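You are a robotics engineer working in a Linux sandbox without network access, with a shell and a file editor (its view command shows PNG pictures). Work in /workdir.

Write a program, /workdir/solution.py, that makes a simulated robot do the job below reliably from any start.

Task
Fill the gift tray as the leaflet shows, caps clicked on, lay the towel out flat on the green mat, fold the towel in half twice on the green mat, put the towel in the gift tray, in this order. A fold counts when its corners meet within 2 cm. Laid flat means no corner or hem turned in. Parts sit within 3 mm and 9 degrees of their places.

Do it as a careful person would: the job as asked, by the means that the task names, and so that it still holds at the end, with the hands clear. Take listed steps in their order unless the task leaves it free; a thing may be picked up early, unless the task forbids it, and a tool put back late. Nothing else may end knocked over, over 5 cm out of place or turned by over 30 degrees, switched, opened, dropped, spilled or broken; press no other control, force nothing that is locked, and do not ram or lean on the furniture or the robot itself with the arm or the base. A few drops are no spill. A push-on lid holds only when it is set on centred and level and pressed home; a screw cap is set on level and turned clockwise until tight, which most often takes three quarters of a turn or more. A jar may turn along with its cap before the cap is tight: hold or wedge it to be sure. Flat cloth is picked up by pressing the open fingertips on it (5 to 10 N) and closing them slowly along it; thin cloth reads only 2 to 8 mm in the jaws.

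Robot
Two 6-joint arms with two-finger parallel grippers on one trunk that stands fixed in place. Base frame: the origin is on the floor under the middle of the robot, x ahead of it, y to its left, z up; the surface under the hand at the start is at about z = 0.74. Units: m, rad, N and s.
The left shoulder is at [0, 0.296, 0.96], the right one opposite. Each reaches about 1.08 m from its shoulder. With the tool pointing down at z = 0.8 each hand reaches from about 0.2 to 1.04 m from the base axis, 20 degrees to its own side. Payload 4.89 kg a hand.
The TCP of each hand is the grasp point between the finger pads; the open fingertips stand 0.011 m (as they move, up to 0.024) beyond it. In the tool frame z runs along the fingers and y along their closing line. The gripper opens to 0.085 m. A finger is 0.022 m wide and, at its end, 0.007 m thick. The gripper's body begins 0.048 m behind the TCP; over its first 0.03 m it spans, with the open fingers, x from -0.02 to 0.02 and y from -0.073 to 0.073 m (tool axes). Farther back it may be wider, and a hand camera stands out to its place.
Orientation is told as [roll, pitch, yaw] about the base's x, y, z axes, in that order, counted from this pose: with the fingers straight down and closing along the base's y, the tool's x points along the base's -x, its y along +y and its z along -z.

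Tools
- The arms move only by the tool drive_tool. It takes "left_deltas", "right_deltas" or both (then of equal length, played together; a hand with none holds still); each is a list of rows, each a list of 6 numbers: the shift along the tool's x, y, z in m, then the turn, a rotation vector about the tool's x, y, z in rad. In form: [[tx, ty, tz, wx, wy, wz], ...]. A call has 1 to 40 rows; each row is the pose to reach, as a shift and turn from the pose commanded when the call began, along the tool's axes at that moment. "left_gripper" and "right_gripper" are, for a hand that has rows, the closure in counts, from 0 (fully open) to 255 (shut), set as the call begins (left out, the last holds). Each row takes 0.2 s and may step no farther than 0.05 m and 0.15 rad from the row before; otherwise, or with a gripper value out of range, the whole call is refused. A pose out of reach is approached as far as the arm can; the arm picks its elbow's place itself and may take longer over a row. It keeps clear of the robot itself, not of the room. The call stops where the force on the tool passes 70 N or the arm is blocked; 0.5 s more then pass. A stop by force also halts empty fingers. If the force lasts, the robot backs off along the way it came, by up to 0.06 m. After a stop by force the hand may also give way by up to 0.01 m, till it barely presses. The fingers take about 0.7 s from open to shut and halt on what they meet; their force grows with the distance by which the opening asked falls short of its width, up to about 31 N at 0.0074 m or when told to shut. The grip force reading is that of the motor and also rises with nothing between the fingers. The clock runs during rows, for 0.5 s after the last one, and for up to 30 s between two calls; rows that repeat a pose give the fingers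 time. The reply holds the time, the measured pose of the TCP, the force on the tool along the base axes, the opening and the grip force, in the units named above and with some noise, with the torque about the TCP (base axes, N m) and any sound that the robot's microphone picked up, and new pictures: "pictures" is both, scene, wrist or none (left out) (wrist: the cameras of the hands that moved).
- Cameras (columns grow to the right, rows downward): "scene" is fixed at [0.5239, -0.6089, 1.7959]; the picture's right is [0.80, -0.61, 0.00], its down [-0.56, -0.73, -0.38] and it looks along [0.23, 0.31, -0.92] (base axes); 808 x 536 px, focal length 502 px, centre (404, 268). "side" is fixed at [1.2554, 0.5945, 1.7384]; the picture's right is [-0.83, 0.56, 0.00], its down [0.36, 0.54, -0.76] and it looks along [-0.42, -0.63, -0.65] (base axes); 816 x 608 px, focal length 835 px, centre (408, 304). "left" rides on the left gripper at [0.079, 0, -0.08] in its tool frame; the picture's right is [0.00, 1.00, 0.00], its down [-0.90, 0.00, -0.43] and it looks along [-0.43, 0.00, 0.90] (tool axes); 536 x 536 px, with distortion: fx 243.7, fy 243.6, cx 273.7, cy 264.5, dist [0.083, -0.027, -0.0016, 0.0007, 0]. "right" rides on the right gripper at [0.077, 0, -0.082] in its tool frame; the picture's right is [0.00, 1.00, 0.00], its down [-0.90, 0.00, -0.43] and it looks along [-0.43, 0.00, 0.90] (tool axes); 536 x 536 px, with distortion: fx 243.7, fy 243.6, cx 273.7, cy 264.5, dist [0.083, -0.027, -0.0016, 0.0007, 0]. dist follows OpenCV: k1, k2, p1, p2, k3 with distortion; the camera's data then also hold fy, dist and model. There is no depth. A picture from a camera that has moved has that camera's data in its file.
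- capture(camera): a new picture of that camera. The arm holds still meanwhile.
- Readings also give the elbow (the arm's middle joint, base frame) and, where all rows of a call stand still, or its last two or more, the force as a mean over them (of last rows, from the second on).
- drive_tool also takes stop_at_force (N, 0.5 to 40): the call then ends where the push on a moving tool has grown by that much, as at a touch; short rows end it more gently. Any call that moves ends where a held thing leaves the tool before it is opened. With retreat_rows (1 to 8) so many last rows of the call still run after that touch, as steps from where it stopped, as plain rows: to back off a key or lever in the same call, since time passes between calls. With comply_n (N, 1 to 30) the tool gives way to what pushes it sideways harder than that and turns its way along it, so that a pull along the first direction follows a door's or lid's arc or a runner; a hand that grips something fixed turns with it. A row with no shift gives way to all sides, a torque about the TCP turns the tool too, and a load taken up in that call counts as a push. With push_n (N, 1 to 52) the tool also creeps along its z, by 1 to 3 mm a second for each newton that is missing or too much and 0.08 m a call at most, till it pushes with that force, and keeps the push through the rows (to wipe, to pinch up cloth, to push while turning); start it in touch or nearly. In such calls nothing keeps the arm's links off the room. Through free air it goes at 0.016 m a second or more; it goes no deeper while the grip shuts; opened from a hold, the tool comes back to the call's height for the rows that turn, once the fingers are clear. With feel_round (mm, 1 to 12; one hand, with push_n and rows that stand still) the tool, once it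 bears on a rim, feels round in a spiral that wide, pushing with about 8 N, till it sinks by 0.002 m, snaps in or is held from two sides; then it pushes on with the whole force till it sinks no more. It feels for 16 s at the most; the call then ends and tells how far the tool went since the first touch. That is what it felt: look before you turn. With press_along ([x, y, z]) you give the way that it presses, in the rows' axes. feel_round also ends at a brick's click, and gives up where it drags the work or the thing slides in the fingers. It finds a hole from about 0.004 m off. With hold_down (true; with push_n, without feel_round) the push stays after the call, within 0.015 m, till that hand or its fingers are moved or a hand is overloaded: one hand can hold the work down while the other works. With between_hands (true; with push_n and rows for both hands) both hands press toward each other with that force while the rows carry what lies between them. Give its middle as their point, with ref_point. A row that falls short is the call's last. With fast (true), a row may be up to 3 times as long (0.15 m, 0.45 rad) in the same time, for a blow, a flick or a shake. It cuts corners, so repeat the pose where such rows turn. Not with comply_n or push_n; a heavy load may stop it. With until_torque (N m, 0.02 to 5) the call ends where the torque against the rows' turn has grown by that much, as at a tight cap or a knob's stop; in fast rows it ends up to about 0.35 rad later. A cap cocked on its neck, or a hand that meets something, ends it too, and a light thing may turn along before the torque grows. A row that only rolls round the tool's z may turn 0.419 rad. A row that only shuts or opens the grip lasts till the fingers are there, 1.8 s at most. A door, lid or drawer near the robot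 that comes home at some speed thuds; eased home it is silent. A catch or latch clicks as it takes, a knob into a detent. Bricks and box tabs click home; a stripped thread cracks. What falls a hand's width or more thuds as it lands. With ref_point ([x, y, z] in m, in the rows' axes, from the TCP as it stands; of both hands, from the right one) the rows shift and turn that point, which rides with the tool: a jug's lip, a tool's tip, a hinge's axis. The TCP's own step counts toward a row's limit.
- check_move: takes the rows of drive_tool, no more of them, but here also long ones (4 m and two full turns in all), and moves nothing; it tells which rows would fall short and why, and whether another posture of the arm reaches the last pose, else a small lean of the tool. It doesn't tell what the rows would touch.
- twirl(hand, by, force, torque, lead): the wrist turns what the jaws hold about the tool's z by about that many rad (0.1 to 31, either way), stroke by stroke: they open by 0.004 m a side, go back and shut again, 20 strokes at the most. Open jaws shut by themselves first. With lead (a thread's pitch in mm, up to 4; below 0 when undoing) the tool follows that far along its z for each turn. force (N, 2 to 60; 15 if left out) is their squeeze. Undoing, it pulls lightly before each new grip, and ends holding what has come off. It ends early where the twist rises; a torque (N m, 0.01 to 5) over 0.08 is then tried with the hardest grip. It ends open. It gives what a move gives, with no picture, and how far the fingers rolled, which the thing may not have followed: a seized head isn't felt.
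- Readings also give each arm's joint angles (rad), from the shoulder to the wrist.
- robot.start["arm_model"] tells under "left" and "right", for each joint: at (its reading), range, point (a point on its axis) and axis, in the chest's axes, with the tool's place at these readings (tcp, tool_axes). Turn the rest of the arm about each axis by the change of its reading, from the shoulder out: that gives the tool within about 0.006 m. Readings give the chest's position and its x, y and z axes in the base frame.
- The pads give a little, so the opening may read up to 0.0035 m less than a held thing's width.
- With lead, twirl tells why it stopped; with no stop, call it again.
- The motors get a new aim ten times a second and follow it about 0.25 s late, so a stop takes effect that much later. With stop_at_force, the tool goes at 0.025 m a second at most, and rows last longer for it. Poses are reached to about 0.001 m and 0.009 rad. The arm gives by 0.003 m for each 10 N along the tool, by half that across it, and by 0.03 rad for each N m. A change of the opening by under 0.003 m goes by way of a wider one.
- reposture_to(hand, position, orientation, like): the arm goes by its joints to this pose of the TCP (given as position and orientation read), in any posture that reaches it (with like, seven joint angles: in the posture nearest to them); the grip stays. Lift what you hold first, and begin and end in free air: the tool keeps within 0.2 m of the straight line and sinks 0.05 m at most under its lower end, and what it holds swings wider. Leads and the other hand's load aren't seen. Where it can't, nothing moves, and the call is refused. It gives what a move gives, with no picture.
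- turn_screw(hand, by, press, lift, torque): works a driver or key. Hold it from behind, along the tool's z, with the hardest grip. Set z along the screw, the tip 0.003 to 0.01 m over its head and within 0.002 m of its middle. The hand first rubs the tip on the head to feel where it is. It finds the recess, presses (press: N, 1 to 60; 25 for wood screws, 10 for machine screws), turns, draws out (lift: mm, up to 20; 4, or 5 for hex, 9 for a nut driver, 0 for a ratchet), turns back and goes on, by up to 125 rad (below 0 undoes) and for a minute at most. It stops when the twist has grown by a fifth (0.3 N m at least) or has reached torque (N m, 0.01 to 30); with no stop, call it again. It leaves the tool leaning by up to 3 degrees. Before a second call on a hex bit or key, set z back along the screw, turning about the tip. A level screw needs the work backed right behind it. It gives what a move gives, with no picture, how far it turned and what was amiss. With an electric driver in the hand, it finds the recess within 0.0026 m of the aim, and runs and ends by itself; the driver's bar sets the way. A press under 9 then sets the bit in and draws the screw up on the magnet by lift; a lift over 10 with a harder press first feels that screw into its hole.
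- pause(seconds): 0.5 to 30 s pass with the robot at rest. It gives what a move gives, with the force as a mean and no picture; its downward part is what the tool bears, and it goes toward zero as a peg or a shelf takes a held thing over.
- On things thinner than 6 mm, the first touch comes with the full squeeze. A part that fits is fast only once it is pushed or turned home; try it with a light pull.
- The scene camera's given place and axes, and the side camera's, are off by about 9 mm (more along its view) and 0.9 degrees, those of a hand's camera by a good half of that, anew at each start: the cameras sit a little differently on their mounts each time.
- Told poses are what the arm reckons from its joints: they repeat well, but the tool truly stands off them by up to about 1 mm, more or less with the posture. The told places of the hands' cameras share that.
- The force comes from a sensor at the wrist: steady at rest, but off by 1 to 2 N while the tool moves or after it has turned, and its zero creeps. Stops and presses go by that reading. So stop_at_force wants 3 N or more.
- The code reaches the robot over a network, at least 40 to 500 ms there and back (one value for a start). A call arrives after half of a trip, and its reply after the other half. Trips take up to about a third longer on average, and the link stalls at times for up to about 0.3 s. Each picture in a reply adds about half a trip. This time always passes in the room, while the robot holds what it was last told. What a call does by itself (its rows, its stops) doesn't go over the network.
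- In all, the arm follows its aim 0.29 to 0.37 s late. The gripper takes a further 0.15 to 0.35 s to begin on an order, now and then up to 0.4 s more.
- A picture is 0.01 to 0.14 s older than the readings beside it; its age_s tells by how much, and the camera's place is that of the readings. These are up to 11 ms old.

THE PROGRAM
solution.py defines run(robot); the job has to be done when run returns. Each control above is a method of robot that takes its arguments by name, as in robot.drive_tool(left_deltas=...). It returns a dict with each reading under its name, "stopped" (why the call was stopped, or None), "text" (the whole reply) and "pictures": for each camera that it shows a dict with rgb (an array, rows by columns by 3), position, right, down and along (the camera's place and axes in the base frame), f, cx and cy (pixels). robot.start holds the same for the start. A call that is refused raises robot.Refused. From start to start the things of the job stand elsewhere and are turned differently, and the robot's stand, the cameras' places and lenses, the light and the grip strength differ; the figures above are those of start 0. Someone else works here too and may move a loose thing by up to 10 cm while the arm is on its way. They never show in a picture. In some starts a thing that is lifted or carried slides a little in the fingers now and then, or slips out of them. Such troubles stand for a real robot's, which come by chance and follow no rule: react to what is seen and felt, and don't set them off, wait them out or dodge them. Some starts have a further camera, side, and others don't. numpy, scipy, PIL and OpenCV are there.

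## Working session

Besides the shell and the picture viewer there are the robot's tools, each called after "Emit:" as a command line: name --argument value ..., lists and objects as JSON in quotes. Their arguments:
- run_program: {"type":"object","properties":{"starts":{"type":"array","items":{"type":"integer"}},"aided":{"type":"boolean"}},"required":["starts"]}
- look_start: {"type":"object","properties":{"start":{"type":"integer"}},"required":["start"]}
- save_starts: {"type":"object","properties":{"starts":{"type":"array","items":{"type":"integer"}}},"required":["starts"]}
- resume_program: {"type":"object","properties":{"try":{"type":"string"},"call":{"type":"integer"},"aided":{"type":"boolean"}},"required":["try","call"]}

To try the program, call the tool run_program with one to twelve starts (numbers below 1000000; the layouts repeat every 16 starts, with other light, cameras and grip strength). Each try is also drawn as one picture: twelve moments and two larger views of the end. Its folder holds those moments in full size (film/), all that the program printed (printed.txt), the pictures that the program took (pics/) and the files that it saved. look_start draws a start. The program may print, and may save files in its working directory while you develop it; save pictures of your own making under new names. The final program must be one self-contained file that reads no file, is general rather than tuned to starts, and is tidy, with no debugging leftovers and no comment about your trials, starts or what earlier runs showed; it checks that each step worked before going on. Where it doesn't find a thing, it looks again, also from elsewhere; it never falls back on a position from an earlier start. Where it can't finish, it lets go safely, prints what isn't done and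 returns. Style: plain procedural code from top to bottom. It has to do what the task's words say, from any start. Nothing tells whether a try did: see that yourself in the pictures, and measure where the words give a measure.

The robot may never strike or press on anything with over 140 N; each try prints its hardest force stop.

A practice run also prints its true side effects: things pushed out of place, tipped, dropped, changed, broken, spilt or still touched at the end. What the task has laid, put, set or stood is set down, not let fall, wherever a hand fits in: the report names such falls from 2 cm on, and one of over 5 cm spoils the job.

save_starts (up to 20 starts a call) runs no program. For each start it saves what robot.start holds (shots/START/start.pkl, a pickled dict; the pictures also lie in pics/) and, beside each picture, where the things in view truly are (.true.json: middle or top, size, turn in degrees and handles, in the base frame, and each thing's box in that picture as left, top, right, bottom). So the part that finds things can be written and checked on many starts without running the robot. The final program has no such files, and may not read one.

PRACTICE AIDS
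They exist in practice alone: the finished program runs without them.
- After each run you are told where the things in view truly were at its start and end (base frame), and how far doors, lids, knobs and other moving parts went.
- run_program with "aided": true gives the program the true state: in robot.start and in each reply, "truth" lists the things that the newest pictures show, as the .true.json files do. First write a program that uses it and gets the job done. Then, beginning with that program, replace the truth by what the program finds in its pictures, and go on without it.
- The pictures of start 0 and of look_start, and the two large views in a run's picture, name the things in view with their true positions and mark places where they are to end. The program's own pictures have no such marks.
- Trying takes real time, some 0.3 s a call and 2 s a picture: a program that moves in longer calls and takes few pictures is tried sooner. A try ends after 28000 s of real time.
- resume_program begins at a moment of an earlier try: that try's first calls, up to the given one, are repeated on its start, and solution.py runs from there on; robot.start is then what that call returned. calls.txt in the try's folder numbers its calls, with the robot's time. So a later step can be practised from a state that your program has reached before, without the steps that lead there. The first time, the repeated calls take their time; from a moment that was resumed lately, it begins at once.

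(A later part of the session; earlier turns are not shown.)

```bash
cd /workdir && cat src/towel.py
```

```text
# ---------------------------------------------------------------- seeing the towel

TOWEL_SIZE = np.array([0.275, 0.41])
CLOTH_TOP = TABLE + 0.003
PINCH_INSET = 0.035
PINCH_WIDTH = 0.065
SINGLE_LAYER = 0.0082


class Slipped(Exception):
    """A hand does not hold what it should."""


def other(hand):
    return "right" if hand == "left" else "left"


def towel_outline(view, z=CLOTH_TOP):
    """The towel's outline seen from above, one point every millimetre, or None."""
    grid = plan_grid(on_mat(0, -0.03), 0.28, 0.48, z, 0.001)
    red, blue = colour_ratios(view["rgb"], 0.8)
    purple = sample(np.where(free_pixels(view) > 0, blue + 0.3 * red, -1).astype(np.float32), project(view, grid))
    patch = largest_patch(cv2.morphologyEx(np.uint8(purple > 0.12), cv2.MORPH_OPEN, np.ones((3, 3))))
    if patch.sum() < 5000:
        return None
    border = max(cv2.findContours(np.uint8(patch), cv2.RETR_EXTERNAL, cv2.CHAIN_APPROX_NONE)[0], key=len)[:, 0]
    points = ndimage.gaussian_filter1d(grid[border[:, 1], border[:, 0]], 1.0, axis=0, mode="wrap")
    if area(points) < 0:
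        points = points[::-1]
    length = np.r_[0, np.cumsum(np.linalg.norm(np.diff(points, axis=0), axis=1))]
    return np.column_stack([np.interp(np.arange(0, length[-1], 0.001), length, points[:, k]) for k in range(3)])


def area(points):
    following = np.roll(points, -1, axis=0)
    return float(np.sum(points[:, 0] * following[:, 1] - points[:, 1] * following[:, 0]) / 2)


def outline_tips(points, view):
    """The pointed places of an outline, the likeliest corners of the towel first."""
    shade = np.log(cv2.GaussianBlur(view["rgb"].astype(np.float32), (0, 0), 0.7).sum(axis=2) + 10)
    inside = np.stack(np.meshgrid(*[np.linspace(0.006, 0.036, 10)] * 2), axis=-1)
    ahead, behind = np.roll(points, -25, axis=0) - points, np.roll(points, 25, axis=0) - points
    angles = np.arctan2(np.cross(ahead, behind)[:, 2], np.sum(ahead * behind, axis=1)) % (2 * math.pi)
    tips = []
    for i in np.flatnonzero((angles == ndimage.minimum_filter1d(angles, 41, mode="wrap")) & (angles < 2.4)):
        legs, bend = [], 0.0
        for way in (1, -1):
            leg = points[(i + way * np.arange(5, 36)) % len(points)]
            legs.append(unit(leg[-1] - leg[0]))
            bend += np.abs(np.cross(leg - leg[0], legs[-1])[:, 2]).max()
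        angle = math.acos(np.clip(legs[0] @ legs[1], -1, 1))
        creases = sample(shade, project(view, points[i] + inside @ legs)).std()
        tips.append({"point": points[i], "legs": legs, "inward": bearing(legs[0] + legs[1]), "angle": angle,
                     "doubt": abs(angle - math.pi / 2) + 100 * bend + 3 * creases})
    return sorted(tips, key=lambda tip: tip["doubt"])


def see_towel(hand, target, distance=0.42):
    """Outline and tips of the towel from above; looks again from higher up where it finds none."""
    for extra in (0.0, 0.08):
        view = look_from(hand, *viewpoint(hand, target, distance + extra, 0.0), grip=0)
        points = towel_outline(view)
        keep("towel", (view, dev_towel(), state["mat"][0], points))
        if points is not None:
            return points, outline_tips(points, view)
    raise GiveUp("the towel is nowhere to be seen")


def fitted_rectangle(points):
    """Corners of the smallest rectangle round an outline: far left, near left, near right, far right."""
    middle, sides, angle = cv2.minAreaRect(points[:, :2].astype(np.float32))
    corners = rectangle(vec(*middle, CLOTH_TOP), sides[0] / 2, sides[1] / 2, math.radians(angle))
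    return np.roll(corners, -np.argmax((corners - corners.mean(axis=0)) @ heading(state["mat"][1] + math.pi / 4)), axis=0)


def lies_flat(points):
    corners = fitted_rectangle(points)
    sides = np.sort([norm(corners[0] - corners[1]), norm(corners[1] - corners[2])])
    gaps = [np.linalg.norm(points - corner, axis=1).min() for corner in corners]
    print("   flat?", sides.round(4), np.round(gaps, 4), round(area(points) / TOWEL_SIZE.prod(), 3))
    return max(gaps) < 0.013 and (sides > TOWEL_SIZE - 0.003).all() and area(points) > 0.985 * TOWEL_SIZE.prod()


# ---------------------------------------------------------------- handling cloth

def fingertip_pose(tip, axes, width=0.0):
    return tip - axes[:, 2] * tip_length(width), axes


def pinch_axes(hand, point, inward, later=()):
    """Tool axes for a pinch whose ridge runs along inward, such that the wrist can follow the later directions."""
    options = []
    for flip in (0.0, math.pi):
        arm = arm_posture(hand, point, hand_axes())[0]
        roll = wrap(inward + flip - arm)
        if any(abs(roll + wrap(angle - inward)) > 2.85 for angle in later):
            continue
        for lean in np.arange(-0.6, 0.41, 0.05):
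            axes = hand_axes(inward + flip, lean)
            if all(in_reach(hand, *fingertip_pose(at_height(point, z), axes)) for z in (TABLE, TABLE + 0.06)):
                options.append((abs(lean) + 0.05 * flip + 0.02 * abs(roll), flip, axes))
    return min(options, key=lambda option: option[0])[1:] if options else None


def pinch(hand, point, inward, later=(), width=PINCH_WIDTH, force=7):
    """Press the open fingertips on the cloth and close them; the hand stays down on the table."""
    found = pinch_axes(hand, point, inward, later)
    if found is None:
        raise Slipped("out of reach")
    state["flip"][hand], axes = found
    travel({hand: [fingertip_pose(at_height(point, TABLE + z), axes, width) for z in (0.075, 0.018)]},
           grips={hand: counts(width)})
    move(hand, *fingertip_pose(at_height(point, TABLE - 0.005), axes, width), step=0.004, stop_at_force=5)
    set_grip(hand, 255, rows=4, push_n=force)
    show("pinched", hand)
    shift(hand, UP * 0.004)


def holding(hand, tip, inward, tilt=0.0):
    """The pose in which a hand holds its pinch at tip with the ridge along inward; tilt points the fingers ahead."""
    axes = turn([0.0, -tilt, 0.0]) @ hand_axes(inward + state["flip"][hand])
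    return fingertip_pose(tip, stretched_to(hand, tip - axes[:, 2] * 0.024, axes))


def carry_cloth(paths, step=0.025, rest=0):
    """Move pinches through waypoints (tip, inward) and make sure that the cloth has come along."""
    reply = travel({hand: [holding(hand, *goal) for goal in path] for hand, path in paths.items()}, step=step, rest=rest)
    show("carried"); dev_towel()
    if reply["stopped"] or min(opening(hand) for hand in paths) < 0.0015:
        raise Slipped("the towel left the fingers")


def let_go(hands, width=0.05):
    drive({hand: [aim(hand)] * 4 for hand in hands}, {hand: counts(width) for hand in hands})
    clear = {hand: aim(hand)[0] - aim(hand)[1][:, 2] * 0.07 for hand in hands}
    travel({hand: [(clear[hand], stretched_to(hand, clear[hand], aim(hand)[1]))] for hand in hands}, step=0.02)


def fingertip(hand):
    point, axes = aim(hand)
    return point + axes[:, 2] * tip_length(0.0)


def both_hands(path, half, inward, **options):
    """Carry two pinches side by side through places (x on the mat, height)."""
    carry_cloth({hand: [(on_mat(x, side * half, TABLE + z), inward[hand]) for x, z in path]
                 for hand, side in zip(HANDS, (1, -1))}, **options)


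def facing(way):
    """The directions of the two ridges when the cloth trails the hands, or hangs between them (way 0)."""
    return {hand: state["mat"][1] + math.atan2(-side, -way) for hand, side in zip(HANDS, (1, -1))}


def pinch_corner(hand, tip, later=()):
    pinch(hand, tip["point"] + heading(tip["inward"]) * PINCH_INSET, tip["inward"], later)


def lift_corner(hand, tip, later=()):
    pinch_corner(hand, tip, later)
    carry_cloth({hand: [(at_height(fingertip(hand), TABLE + 0.04), tip["inward"])]}, step=0.01)


def pull_taut(x, inward):
    """Hang the towel from both hands and draw them apart till it is taut; returns half of the span that is not."""
    half = min(norm(fingertip("left") - fingertip("right")) / 2 - 0.005, 0.15)
    both_hands([(x, 0.31)], half, inward, rest=3)
    reply = travel({hand: [holding(hand, on_mat(x, side * 0.21, TABLE + 0.31), inward[hand])]
                    for hand, side in zip(HANDS, (1, -1))}, step=0.005, stop_at_force=3)
    half = norm(fingertip("left") - fingertip("right")) / 2
    show("taut %.3f" % (2 * half)); dev_towel()
    if not reply["stopped"]:
        raise Slipped("the towel does not come taut")
    return half - 0.009


def draw_toward_robot(half, inward, depth, end):
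    both_hands([(0.15, depth + 0.04)], half, inward, rest=4)
    both_hands([(0.1, depth - 0.02), (-0.1, 0.06), (end + 0.03, 0.03), (end, 0.012)], half, inward)


def draw_over_table_edge(half, inward):
    """Let the towel hang in front of the table and draw it over the edge, which combs its hem out."""
    both_hands([(-0.29, 0.31), (-0.29, 0.07), (-0.2, 0.05), (0.07, 0.035), (0.112, 0.01)], half, inward)


def drag_out(tip):
    """Hang the towel from the left hand and draw it over the mat, so that its lowest corner trails flat."""
    back = state["mat"][1] - math.pi / 2
    carry_cloth({"left": [(at_height(fingertip("left"), TABLE + 0.04), tip["inward"])]}, step=0.01)
    carry_cloth({"left": [(on_mat(-0.05, 0.0, TABLE + 0.36), tip["inward"]), (on_mat(-0.05, 0.0, TABLE + 0.5), tip["inward"]),
                          (on_mat(-0.05, -0.02, TABLE + 0.5), back), (on_mat(-0.05, -0.18, TABLE + 0.5), back)]}, step=0.035, rest=4)
    end = on_mat(-0.04, 0.32, TABLE + 0.03)
    carry_cloth({"left": [(on_mat(-0.04, -0.13, TABLE + 0.44), back), (on_mat(-0.04, 0.12, TABLE + 0.25), back), (end, back)]})
    trailing = max(see_towel("right", on_mat(-0.02, -0.03), 0.36)[1], key=lambda t: norm(t["point"] - end))
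    return trailing, norm(trailing["point"] - end)


def take_diagonal(tips):
    """Find a corner with the left hand and drag the towel out by it; returns the opposite corner and its distance."""
    for _ in range(3):
        park("right")
        tips = [t for t in tips if pinch_axes("left", t["point"] + heading(t["inward"]) * PINCH_INSET, t["inward"])][:3]
        if not tips:
            break
        for tip in tips:
            pinch_corner("left", tip)
            if 0.0015 < opening("left") < SINGLE_LAYER or tip is tips[-1]:
                break
            let_go(["left"])
        corner, length = drag_out(tip)
        print("   trailing", corner["point"].round(3), round(length, 3), round(corner["angle"], 2), round(corner["doubt"], 2))
        if length > norm(TOWEL_SIZE) - PINCH_INSET - 0.03:
            return corner, length
        let_go(["left"])
        tips = [corner]
    raise Slipped("no corner was caught")


def open_out(tips):
    """By way of the diagonal, get a long edge into the hands and draw the towel out by it."""
    corner, length = take_diagonal(tips)
    diagonal = unit(at_height(fingertip("left") - corner["point"], 0))
    short_leg = min(corner["legs"], key=lambda leg: leg @ diagonal)
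    mover, side = ("right", -1) if np.cross(diagonal, short_leg)[2] > 0 else ("left", 1)
    print("   mover", mover, [round(float(leg @ diagonal), 2) for leg in corner["legs"]])
    lift_corner("right", corner, later=[facing(0)["right"]])
    half = min(length - PINCH_INSET + 0.015, 0.43) / 2
    both_hands([(-0.1, 0.27), (-0.22, 0.27)], half, facing(0), rest=3)
    both_hands([(-0.18, 0.21), (0.02, 0.06), (0.11, 0.012)], half, facing(0))
    let_go([mover])
    tips = see_towel(mover, on_mat(-0.03, 0.05 * side), 0.32)[1]
    lift_corner(mover, min(tips, key=lambda t: norm(t["point"] - on_mat(-0.11, 0.07 * side))), later=[facing(-1)[mover]])
    draw_toward_robot(pull_taut(0.0, facing(-1)), facing(-1), 0.25, -0.2)
    let_go(HANDS)


def towel_corners(tips):
    """Far left, near left, near right and far right corner."""
    return [max(tips, key=lambda t: t["point"] @ heading(state["mat"][1] + angle))["point"]
            for angle in np.radians([45, 135, 225, 315])]


def slide_onto_mat(tips, width):
    """Press on the two far corners and slide the towel to the middle of the mat, which draws it smooth."""
    corners = towel_corners(tips)
    along = unit(corners[0] - corners[3])
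    inward = np.cross(UP, along)
    half = norm(corners[0] - corners[3]) / 2 - 0.015 - width / 2
    paths = {}
    for hand, corner, side in (("left", corners[0], 1), ("right", corners[3], -1)):
        start = corner - along * side * (0.015 + width / 2) + inward * 0.02
        end = on_mat(0.105, side * (half + 0.004), TABLE + 0.003)
        axes = next(axes for axes in (hand_axes(state["mat"][1], lean) for lean in np.arange(0.0, 0.45, 0.05))
                    if in_reach(hand, *fingertip_pose(end + UP * 0.05, axes)))
        travel({hand: [fingertip_pose(at_height(start, TABLE + z), axes, width) for z in (0.075, 0.018)]},
               grips={hand: counts(width)})
        move(hand, *fingertip_pose(at_height(start, TABLE - 0.005), axes, width), step=0.004, stop_at_force=4)
        paths[hand] = [(aim(hand)[0] + at_height(end - start, 0), axes)]
    travel(paths, step=0.01, push_n=5)
    show("slid")
    let_go(HANDS, width)


def lay_flat():
    again = False
    for attempt in range(7):
        park("left")
        points, tips = see_towel("right", on_mat(0, 0))
        if lies_flat(points):
            return points, tips
        try:
            again = not again and area(points) > 0.7 * TOWEL_SIZE.prod()
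            print("ATTEMPT", attempt, "again" if again else "open")
            if again:
                for hand, side in (("right", -1), ("left", 1)):
                    tip = max(tips, key=lambda t: t["point"] @ heading(state["mat"][1] + math.atan2(side, -1)))
                    lift_corner(hand, tip, later=[facing(-1)[hand]])
                draw_toward_robot(pull_taut(0.0, facing(-1)), facing(-1), 0.25, -0.2)
                let_go(HANDS)
            else:
                open_out(tips)
            park("left")
            points, tips = see_towel("right", on_mat(-0.05, 0))
            if area(points) > 0.6 * TOWEL_SIZE.prod():
                slide_onto_mat(tips, 0.035)
        except Slipped as trouble:
            print("SLIP", trouble)
            let_go(HANDS)
    raise GiveUp("the towel does not lie flat")


def fold_lengthwise(tips):
    """Lift the towel by its long middle line and draw it down toward the robot."""
    skew = (0.15, 0.25)[layout() // 2 % 2]
    corners = towel_corners(tips)
    middles = {"left": (corners[0] + corners[1]) / 2, "right": (corners[2] + corners[3]) / 2}
    along = unit(middles["left"] - middles["right"])
    for hand, side in zip(HANDS, (1, -1)):
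        point = middles[hand] - along * side * 0.02 + np.cross(along, UP) * 0.003
        pinch(hand, point, bearing(-along * side) + skew, width=0.055)
    half = norm(middles["left"] - middles["right"]) / 2 - 0.02
    ridges = facing(0)
    carry_cloth({hand: [(at_height(fingertip(hand), TABLE + 0.17), ridges[hand])] for hand in HANDS})
    for path, rest in (([(0.13, 0.17, 0.0)], 4), ([(0.1, 0.125, 0.0), (-0.06, 0.05, 0.56), (-0.12, 0.022, 0.7), (-0.12, 0.016, 0.7)], 0)):
        carry_cloth({hand: [(on_mat(x, 0.01 + side * half, TABLE + z), ridges[hand], tilt) for x, z, tilt in path]
                     for hand, side in zip(HANDS, (1, -1))}, step=0.02, rest=rest)
    let_go(HANDS, 0.035)
    park("left")


def fold_across(tips):
    """Take both layers at the left end of the strip and lay them on its right end."""
    corners = towel_corners(tips)
    way = unit(corners[3] - corners[0])
    across = np.cross(UP, way)
    start = corners[0] - across * 0.06 + way * 0.032
    end = corners[3] - across * 0.06 - way * 0.036
    for width in (0.052, 0.06, 0.07):
        pinch("right", start, bearing(across), width=width)
        if opening("right") > 0.0062:
            break
        set_grip("right", counts(width), rows=6, push_n=2)
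        let_go(["right"], width)

    def pose(tip, tilt):
        return fingertip_pose(tip, turn(across * tilt) @ hand_axes(bearing(across) + state["flip"]["right"]))

    arch = [pose(at_height(start + (end - start) * s, TABLE + 0.026 + 0.105 * math.sin(math.pi * s ** 0.8)), 0.55 * s)
            for s in np.linspace(0.1, 1.0, 10)]
    travel({"right": arch}, step=0.02, rest=2)
    show("folded", "right"); dev_towel()
    set_grip("right", counts(0.04), rows=4)
    travel({"right": [pose(at_height(end + way * 0.04, TABLE + 0.032), 0.2), pose(at_height(end + way * 0.04, TABLE + 0.09), 0.2)]}, step=0.012)


def put_in_tray(points, goal):
    V = layout() % 2
    corners = fitted_rectangle(points)
    inward = unit(corners[3] - corners[0])
    inset = (0.032, 0.02)[V]
    point = (corners[0] + corners[1]) / 2 + inward * inset
    ridge = bearing(inward) + (math.pi / 2, 0.0)[V]
    final = state["mat"][1] + math.pi + (math.pi / 2, 0.0)[V]
    pinch("right", point, ridge, later=[final], width=(0.066, 0.06)[V])
    carry_cloth({"right": [(at_height(point + inward * 0.03, TABLE + 0.1), ridge), (at_height(point + inward * 0.14, TABLE + 0.25), ridge)]}, step=0.02)
    end = goal + vec(0.105 - inset, 0, 0)
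    carry_cloth({"right": [(end + vec(-0.29, 0, 0.24), final)]}, rest=3)
    keep("peek", (slim(look("right")), dev_towel(), None))
    carry_cloth({"right": [(end + vec(-0.27, 0, 0.15), final), (end + vec(-0.08, 0, 0.06), final), (end + UP * 0.03, final), (end + UP * 0.02, final)]}, step=0.02)
    keep("peek", (slim(look("right")), dev_towel(), None))
    let_go(["right"], 0.05)
    view = look_from("right", *viewpoint("right", goal, 0.36, 0.0), grip=0)
    keep("towel", (view, dev_towel(), goal, None))
```

```bash
cd /workdir && cat src/shapes.py src/find.py
```

```text
# ---------------------------------------------------------------- shapes; a pose is a pair (point, axes)

def placed(pose, points):
    return np.asarray(points, float) @ pose[1].T + pose[0]


def relative(pose, points):
    return (np.asarray(points, float) - pose[0]) @ pose[1]


def compose(first, second):
    return placed(first, second[0]), first[1] @ second[1]


def inverse(pose):
    return -pose[1].T @ pose[0], pose[1].T


def upright(point, yaw=0.0):
    return np.array(point, float), turn(UP * yaw)


def tilt_of(pose):
    return math.acos(np.clip(pose[1][2, 2], -1, 1))


def ring(length, width, z, corner=0.0, x=0.0, y=0.0):
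    """A level rectangle with rounded corners, counter-clockwise from above."""
    centres = rectangle(vec(x, y, z), length / 2 - corner, width / 2 - corner)
    arc = np.linspace(0, math.pi / 2, 2 + int(corner * 600)) if corner else [0.0]
    return np.array([centre + corner * heading(k * math.pi / 2 + a) for k, centre in enumerate(centres) for a in arc])


def circle(diameter, z, x=0.0):
    return ring(diameter, diameter, z, diameter / 2, x)


def convex(points):
    """A convex solid as its corners and its face planes."""
    hull = spatial.ConvexHull(points)
    return np.asarray(points)[hull.vertices], np.unique(hull.equations.round(5), axis=0)


def block(length, width, low, high, corner=0.0, bevel=0.0, x=0.0, y=0.0):
    levels = ((low, bevel), (low + bevel, 0.0), (high - bevel, 0.0), (high, bevel))
    return convex(np.vstack([ring(length - 2 * cut, width - 2 * cut, z, max(corner - cut, 0.0), x, y) for z, cut in levels]))


def drum(diameter, low, high, bevel):
    return block(diameter, diameter, low, high, diameter / 2, bevel)


def box(low, high):
    corners = np.stack(np.meshgrid(*zip(low, high)), axis=-1).reshape(-1, 3)
    return corners, np.vstack([np.column_stack([np.eye(3), -high]), np.column_stack([-np.eye(3), low])])


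# Each thing has its origin under its middle. Marks are the lines that show on it from above, and its tint is the
# colour of its top, as colour_ratios gives it, against the grey of the table.
TRAY_FLOOR = 0.006
BOARD_TOP = 0.011
CARD_HOLDER = vec(-0.148, -0.035, BOARD_TOP)
POCKETS = {"card": -0.076, "case": -0.0401, "tin": 0.0114, "bottle": 0.061}
SHAPES = {
    "tray": {"height": 0.024, "marks": [ring(0.345, 0.198, 0.024), ring(0.331, 0.184, 0.024)],
             "solids": [block(0.345, 0.198, 0.0, TRAY_FLOOR), block(0.006, 0.198, 0.0, 0.016, x=0.104)]
             + [block(0.345, 0.007, 0.0, 0.024, y=side * 0.0955) for side in (1, -1)]
             + [block(0.007, 0.198, 0.0, 0.024, x=side * 0.169) for side in (1, -1)]},
    "board": {"height": BOARD_TOP, "marks": [ring(0.34, 0.15, BOARD_TOP)],
              "solids": [block(0.34, 0.15, 0.0, BOARD_TOP)]},
    "insert": {"height": 0.032, "tint": (0.21, -0.3), "solids": [block(0.181, 0.055, 0.0, 0.032)],
               "marks": [ring(0.1813, 0.0552, 0.032, 0.003), ring(0.0036, 0.0451, 0.032, x=POCKETS["card"]),
                         ring(0.0371, 0.0371, 0.032, x=POCKETS["case"]), circle(0.0354, 0.032, POCKETS["tin"]),
                         circle(0.0272, 0.032, POCKETS["bottle"])]},
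    "bottle": {"height": 0.08, "tint": (0.0, 0.0), "marks": [circle(0.0118, 0.08)],
               "solids": [drum(0.026, 0.0, 0.062, 0.0018), drum(0.0185, 0.05, 0.068, 0.001), drum(0.0118, 0.06, 0.08, 0.0003)]},
    "card": {"height": 0.052, "tint": (0.06, -0.12), "marks": [ring(0.003, 0.044, 0.052)],
             "solids": [block(0.003, 0.044, 0.0, 0.052)]},
    "case": {"height": 0.018, "tint": (0.38, 0.69), "solids": [block(0.0345, 0.0345, 0.0, 0.018, 0.007, 0.002)],
             "marks": [ring(0.0335, 0.0335, 0.0172, 0.0065), ring(0.0101, 0.0101, 0.018, y=-0.0108)]},
    "lid": {"height": 0.012, "tint": (0.17, 0.36), "marks": [circle(0.0347, 0.012)], "solids": [drum(0.0355, 0.0, 0.012, 0.0005)]},
    "cap": {"height": 0.023, "tint": (0.17, 0.36), "marks": [circle(0.025, 0.023)], "solids": [drum(0.0255, 0.0, 0.023, 0.0004)]},
    "tin": {"height": 0.032, "tint": (0.0, 0.05), "marks": [circle(0.028, 0.032)],
            "solids": [drum(0.034, 0.0, 0.028, 0.0016), drum(0.0284, 0.02, 0.032, 0.0005)]},
}
THINGS = tuple(SHAPES)
FLAT_THINGS = ("tray", "board")
PURPLE = ("case", "lid", "cap")
ROUND = ("bottle", "tin", "lid", "cap")


def middle_of(name, pose):
    return placed(pose, UP * SHAPES[name]["height"] / 2)


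def hidden(points, eye, planes, margin):
    """Which points a convex solid, grown by margin, hides from the eye."""
    outside = points @ planes[:, :3].T + planes[:, 3] - margin
    rate = (eye - points) @ planes[:, :3].T
    crossing = -outside / np.where(np.abs(rate) < 1e-9, 1e-9, rate)
    enter = np.where(rate <= -1e-9, crossing, 0.0).max(axis=1)
    leave = np.where(rate > -1e-9, crossing, 1.0).min(axis=1)
    return np.maximum(enter, 0.0) < leave


# ---------------------------------------------------------------- fitting a shape to pictures

def features(view):
    """Keep with a view its picture, smoothed and with a fourth channel for purple, and the gripper as it stood."""
    if "smooth" not in view:
        smooth = cv2.GaussianBlur(view["rgb"].astype(np.float32), (0, 0), 0.6)
        view["smooth"] = np.dstack([smooth, cv2.GaussianBlur(smooth @ np.float32([1.1, -2.0, 0.9]), (0, 0), 0.8)])
        view["frame"] = np.pad(np.ones(np.array(smooth.shape[:2]) - 6, np.uint8), 3)
        view["free"] = free_pixels(view)
        tints = np.dstack(colour_ratios(view["rgb"]))
        grey = (np.linalg.norm(tints, axis=2) < 0.25) & (smooth[..., 1] > 50) & (view["free"] > 0)
        view["tints"] = tints - (np.median(tints[grey], axis=0) if grey.any() else 0.0)
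        view["gripper"] = [box(*corners) for corners in gripper_boxes(view["opening"])]
    return view


def visible_edges(name, pose, view, others):
    """Points and tangents, a few pixels apart, on those edges of a thing that the camera has in sight."""
    shape = SHAPES[name]
    eye = relative(pose, view["place"])
    loops = list(shape["marks"]) if eye[2] > shape["height"] else []
    for corners, _ in shape["solids"] if name not in FLAT_THINGS + ("insert",) else []:
        pixels = project(view, placed(pose, corners)).astype(np.float32)
        loops.append(corners[cv2.convexHull(pixels, clockwise=True, returnPoints=False)[:, 0]])
    points, tangents = [np.zeros((0, 3))], [np.zeros((0, 3))]
    for loop in loops:
        legs = np.roll(loop, -1, axis=0) - loop
        pixels = project(view, placed(pose, loop))
        length = np.r_[0, np.cumsum(np.linalg.norm(np.roll(pixels, -1, axis=0) - pixels, axis=1))]
        steps = np.arange(1.0, length[-1], max(2.5, length[-1] / 150))
        leg = np.searchsorted(length, steps) - 1
        points.append(loop[leg] + legs[leg] * ((steps - length[leg]) / np.diff(length)[leg])[:, None])
        tangents.append(legs[leg] / np.linalg.norm(legs[leg], axis=1, keepdims=True))
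    points, tangents = np.vstack(points), np.vstack(tangents) @ pose[1].T
    covered = np.zeros(len(points), bool)
    for _, planes in shape["solids"]:
        covered |= hidden(points, eye, planes, -0.0004)
    points = placed(pose, points)
    covers = [(view["tool"], view["gripper"], 0.0015)]
    covers += [(others[n], SHAPES[n]["solids"], -0.002 if n in FLAT_THINGS else 0.0015) for n in others if n != name]
    for other, solids, margin in covers:
        local, eye = relative(other, points), relative(other, view["place"])
        for _, planes in solids:
            covered |= hidden(local, eye, planes, margin)
    pixels = project(view, points)
    covered |= (pixels < 3).any(axis=1) | (pixels > np.array(view["frame"].shape[::-1]) - 4).any(axis=1)
    return points[~covered], tangents[~covered]


LEVEL = vec(0.02, 0.02, 0.0002, 0.0005, 0.0005, 0.3)
FREE = vec(0.02, 0.02, 0.01, 0.2, 0.2, 0.3)


def fit_pose(name, pose, views, spread, others=None, reaches=(3, 2, 2)):
    """Move a thing's pose till its edges lie on those of the pictures; returns it and the share of edges found."""
    moved, score = np.zeros(6), 0.0
    for reach in reaches:
        centre, rows = middle_of(name, pose), [np.zeros((0, 8))]
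        for view in map(features, views):
            points, tangents = visible_edges(name, pose, view, others or {})
            if len(points):
                found, normals, strength = find_edges(view, view["smooth"], view["frame"], points, tangents, reach)
                pixels = project(view, points)
                slope = np.column_stack([np.sum((project(view, points + e * 1e-4) - pixels) * normals, axis=1) / 1e-4
                                         for e in np.eye(3)])
                strength = np.maximum(strength, 0.0) ** 2
                rows.append(np.column_stack([slope, np.cross(points - centre, slope), np.sum((found - pixels) * normals, axis=1),
                                             strength / (strength + 14.0 ** 2)]))
        rows = np.vstack(rows)
        if len(rows) < 20:
            return pose, 0.0
        slopes, misses, trust = rows[:, :6], rows[:, 6], rows[:, 7]
        step = np.zeros(6)
        for width in reach * np.array([1.0, 0.6, 0.4, 0.3, 0.3]):
            weights = trust / (1 + ((misses - slopes @ step) / width) ** 2) ** 2 / width ** 2
            step = np.linalg.solve((slopes.T * weights) @ slopes + np.diag(spread ** -2.0),
                                   slopes.T @ (weights * misses) - moved / spread ** 2)
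        moved += step
        pose = centre + step[:3] + turn(step[3:]) @ (pose[0] - centre), turn(step[3:]) @ pose[1]
        score = float(np.sum(trust * np.exp(-(misses - slopes @ step) ** 2)) / (len(rows) + 10))
    return pose, score


# ---------------------------------------------------------------- searching the table for a thing

CELL = 0.002


def search_grid(z):
    return plan_grid(on_mat(0.05, -0.56), 0.32, 0.32, z, CELL)


def mean_from_above(views, z, measure):
    """Bring the views down on a level grid and average a measure of them wherever they see it."""
    grid, total, count = search_grid(z), 0.0, 0.0
    for view in map(features, views):
        pixels = project(view, grid)
        seen = cv2.erode(sample(view["free"], pixels), np.ones((3, 3)))
        total, count = total + seen * measure(view, pixels), count + seen
    return total / np.maximum(count, 2.5)


def edge_direction(view, pixels):
    """Edges as complex numbers: the size tells how clear they are and the angle is twice that of their normal."""
    logs = np.log(sample(view["smooth"][..., :3], pixels) + 20)
    tensor = ((cv2.Sobel(logs, cv2.CV_32F, 0, 1) + 1j * cv2.Sobel(logs, cv2.CV_32F, 1, 0)) ** 2).sum(axis=2)
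    return tensor / (np.abs(tensor) + 0.25)


def is_purple(view, pixels):
    tints = sample(view["tints"], pixels)
    return (tints[..., 1] > 0.14) & (tints[..., 0] > 0.04)


def peaks(score, count):
    rows, columns = np.nonzero(score == ndimage.maximum_filter(score, 11))
    order = np.argsort(-score[rows, columns])[:count]
    return zip(rows[order], columns[order])


def mark_matches(name, views, floor, yaws, count):
    """The upright poses on a level floor at which a thing's marks best match the edges that the views agree on."""
    grid = search_grid(floor)
    field = fft.fft2(mean_from_above(views, floor + SHAPES[name]["height"], edge_direction))
    points, tangents = map(np.vstack, zip(*[outline(mark, CELL / 2) for mark in SHAPES[name]["marks"]]))
    spacing = np.minimum(np.linalg.norm(points - np.roll(points, 1, axis=0), axis=1), CELL)
    best, best_yaw = np.full(grid.shape[:2], -np.inf), np.zeros(grid.shape[:2])
    for yaw in yaws:
        cells = np.round(points @ turn(UP * yaw).T / CELL).astype(int)
        pattern = np.zeros(grid.shape[:2], np.complex64)
        np.add.at(pattern, (cells[:, 0], cells[:, 1]), -spacing * (tangents[:, 0] + 1j * tangents[:, 1]) ** 2 * np.exp(2j * yaw))
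        score = fft.ifft2(field * fft.fft2(pattern).conj()).real
        best, best_yaw = np.maximum(score, best), np.where(score > best, yaw, best_yaw)
    return [upright(grid[cell], best_yaw[cell]) for cell in peaks(best, count)]


def floor_under(point, things):
    """The height of the board, the tray's floor or the table at a place."""
    for name, height in (("board", BOARD_TOP), ("tray", TRAY_FLOOR)):
        if name in things and (np.abs(relative(things[name], point)) <= SHAPES[name]["marks"][0].max(axis=0))[:2].all():
            return TABLE + height
    return TABLE


def posed_about_middle(name, middle, axes):
    return middle - axes[:, 2] * SHAPES[name]["height"] / 2, axes


def first_guesses(name, views, things):
    """Rough poses that are worth a closer fit."""
    if name in FLAT_THINGS:
        point, axes = mark_matches(name, views, TABLE, state["mat"][1] + np.arange(-0.3, 0.3, 0.015), 1)[0]
        return [(point + vec(x, y, 0), axes) for x in (-0.006, 0, 0.006) for y in (-0.006, 0, 0.006)]
    guesses = [compose(things["board"], upright(CARD_HOLDER))] if name == "card" and "board" in things else []
    yaws = [0.0] if name in ROUND else np.arange(0, 2 * math.pi, 0.005 / half_sizes(name).max())
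    for floor in (TABLE, TABLE + BOARD_TOP / 2, TABLE + BOARD_TOP):
        guesses += mark_matches(name, views, floor, yaws, 2 if name == "insert" else 8)
    if name in PURPLE:
        purple = cv2.GaussianBlur(mean_from_above(views, TABLE + 0.018, is_purple).astype(np.float32), (0, 0), 4)
        for point in [search_grid(TABLE)[cell] for cell in peaks(purple, 6) if purple[cell] > 0.2]:
            foot = at_height(point, floor_under(point, things))
            guesses += [upright(foot, yaw) for yaw in ([0.0] if name in ROUND else np.arange(12) * math.pi / 6)]
            if name == "cap":
                guesses += [posed_about_middle(name, foot + UP * 0.013, turn(heading(yaw) * math.pi / 2))
                            for yaw in np.arange(4) * math.pi / 4]
    return guesses


def half_sizes(name):
    return SHAPES[name]["solids"][0][0].max(axis=0)[:2]


def has_its_tint(name, pose, views):
    """Whether the top of a part, or the side of one that lies, shows the part's colour."""
    half = half_sizes(name) if name in PURPLE else SHAPES[name]["marks"][0].max(axis=0)[:2]
    spots = placed(pose, outline(ring(*half, SHAPES[name]["height"] * (1.0 if tilt_of(pose) < 1 else 0.5)), half.max() / 3)[0])
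    pixels = [(view, project(view, spots)[None]) for view in map(features, views)]
    tints = np.vstack([sample(view["tints"], p)[sample(view["free"], p) > 0] for view, p in pixels])
    state["dev_tint"] = np.median(tints, axis=0)
    return len(tints) > 0 and norm(np.median(tints, axis=0) - SHAPES[name]["tint"]) < 0.17


def depth_inside(name, pose, points):
    """How deep points lie inside a thing; below zero they are at least that far outside."""
    local = relative(pose, points)
    return np.max([-(local @ planes[:, :3].T + planes[:, 3]).max(axis=-1) for _, planes in SHAPES[name]["solids"]], axis=0)


def best_views(views, point, count):
    """The views that have a point in sight, the nearest first."""
    seeing = [view for view in map(features, views) if sample(view["free"], project(view, point)[None, None])[0, 0]]
    return sorted(seeing, key=lambda view: norm(view["place"] - point))[:count]


def levelled(name, pose, things):
    """The pose upright on whatever is under it."""
    middle = middle_of(name, pose)
    floor = TABLE if name in FLAT_THINGS else floor_under(middle, things)
    return upright(at_height(middle, floor), bearing(pose[1][:, 0] + np.cross(pose[1][:, 1], UP)))


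def corners_of(name, pose):
    return placed(pose, np.vstack([corners for corners, _ in SHAPES[name]["solids"]]))


def could_rest(name, pose, things):
    """Whether a tilted part lies on its side or leans on another thing."""
    corners = corners_of(name, pose)
    lowest = corners[np.argmin(corners[:, 2])]
    rim = placed(pose, outline(ring(*2 * half_sizes(name), 0.0, 0.99 * half_sizes(name)[0] * (name in ROUND)), 0.002)[0])
    raised = rim[rim[:, 2] > lowest[2] + 0.004]
    leans = len(raised) and any(depth_inside(other, things[other], raised).max() > -0.004 for other in things)
    return abs(lowest[2] - floor_under(lowest, things)) < 0.005 and (leans or tilt_of(pose) > 1.4)


def settle(name, pose, views, things):
    """The best fit near a rough pose: upright on its floor, unless a tilted pose is clearly better."""
    level = fit_pose(name, levelled(name, pose, things), views, LEVEL, things)
    if name in FLAT_THINGS:
        return level
    size, middle = half_sizes(name).max(), middle_of(name, pose)
    starts = [pose] + [posed_about_middle(name, middle, turn(pose[1] @ heading(k * math.pi / 2) * 0.008 / size) @ pose[1])
                       for k in range(4)]
    fits = [fit_pose(name, start, views, FREE, things, (6, 4, 2, 2)) for start in starts]
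    fits = [(pose, score) for pose, score in fits
            if tilt_of(pose) > 0.003 / size and score > level[1] + 0.04 and could_rest(name, pose, things)]
    return max(fits, key=lambda fit: fit[1], default=level)


def search(name, views, things):
    """The pose of a thing in the views, or None; things are the poses of the others, as far as they are known."""
    others = {other: pose for other, pose in things.items() if other != name}
    fits = []
    for pose in first_guesses(name, views, others):
        middle = middle_of(name, pose)
        if not any(depth_inside(other, others[other], middle) > -0.004 for other in others if other not in FLAT_THINGS):
            seeing = best_views(views, middle, 4)
            if len(seeing) > 1 and (name in FLAT_THINGS or has_its_tint(name, pose, seeing)):
                spread = FREE if tilt_of(pose) > 0.1 or name == "insert" else LEVEL
                fits.append(fit_pose(name, pose, seeing, spread, others, (5, 3, 2) if name in PURPLE else (2, 2)) + (seeing,))
    fits = [settle(name, pose, seeing, others) for pose, _, seeing in sorted(fits, key=lambda fit: -fit[1])[:3]]
    state["dev_fits"] = fits
    pose, score = max(fits, key=lambda fit: fit[1], default=(None, 0.0))
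    return pose if score > 0.3 else None


def find_leaflet(views, tray):
    """The foot of the leaflet's right edge, found with the dark drawing of the tray that is printed beside it."""
    y, z = np.meshgrid(np.arange(-0.22, 0.14, CELL), np.arange(0.02, 0.11, 0.003))
    best = (0.0, 0.19, -0.15)
    for foot in np.arange(0.18, 0.225, 0.005):
        face = placed(tray, np.stack([foot + 0.364 * z, y, z], axis=-1))
        steps = []
        for view in best_views(views, placed(tray, (0.22, -0.06, 0.06)), 4):
            pixels = project(view, face)
            step = np.abs(cv2.Sobel(np.log(sample(view["smooth"][..., :3], pixels) + 20), cv2.CV_32F, 1, 0)).max(axis=2)
            steps.append(np.ma.masked_array(ndimage.maximum_filter1d(step, 3, axis=1), sample(view["free"], pixels) == 0))
        profile = np.ma.median(np.ma.vstack(steps), axis=0).filled(0)
        match = profile[:-56] + profile[27:-29] + profile[56:]
        best = max(best, (match.max(), foot, y[0, match.argmax()]))
    return compose(tray, upright((best[1] - 0.008, best[2] - 0.003, 0)))
```

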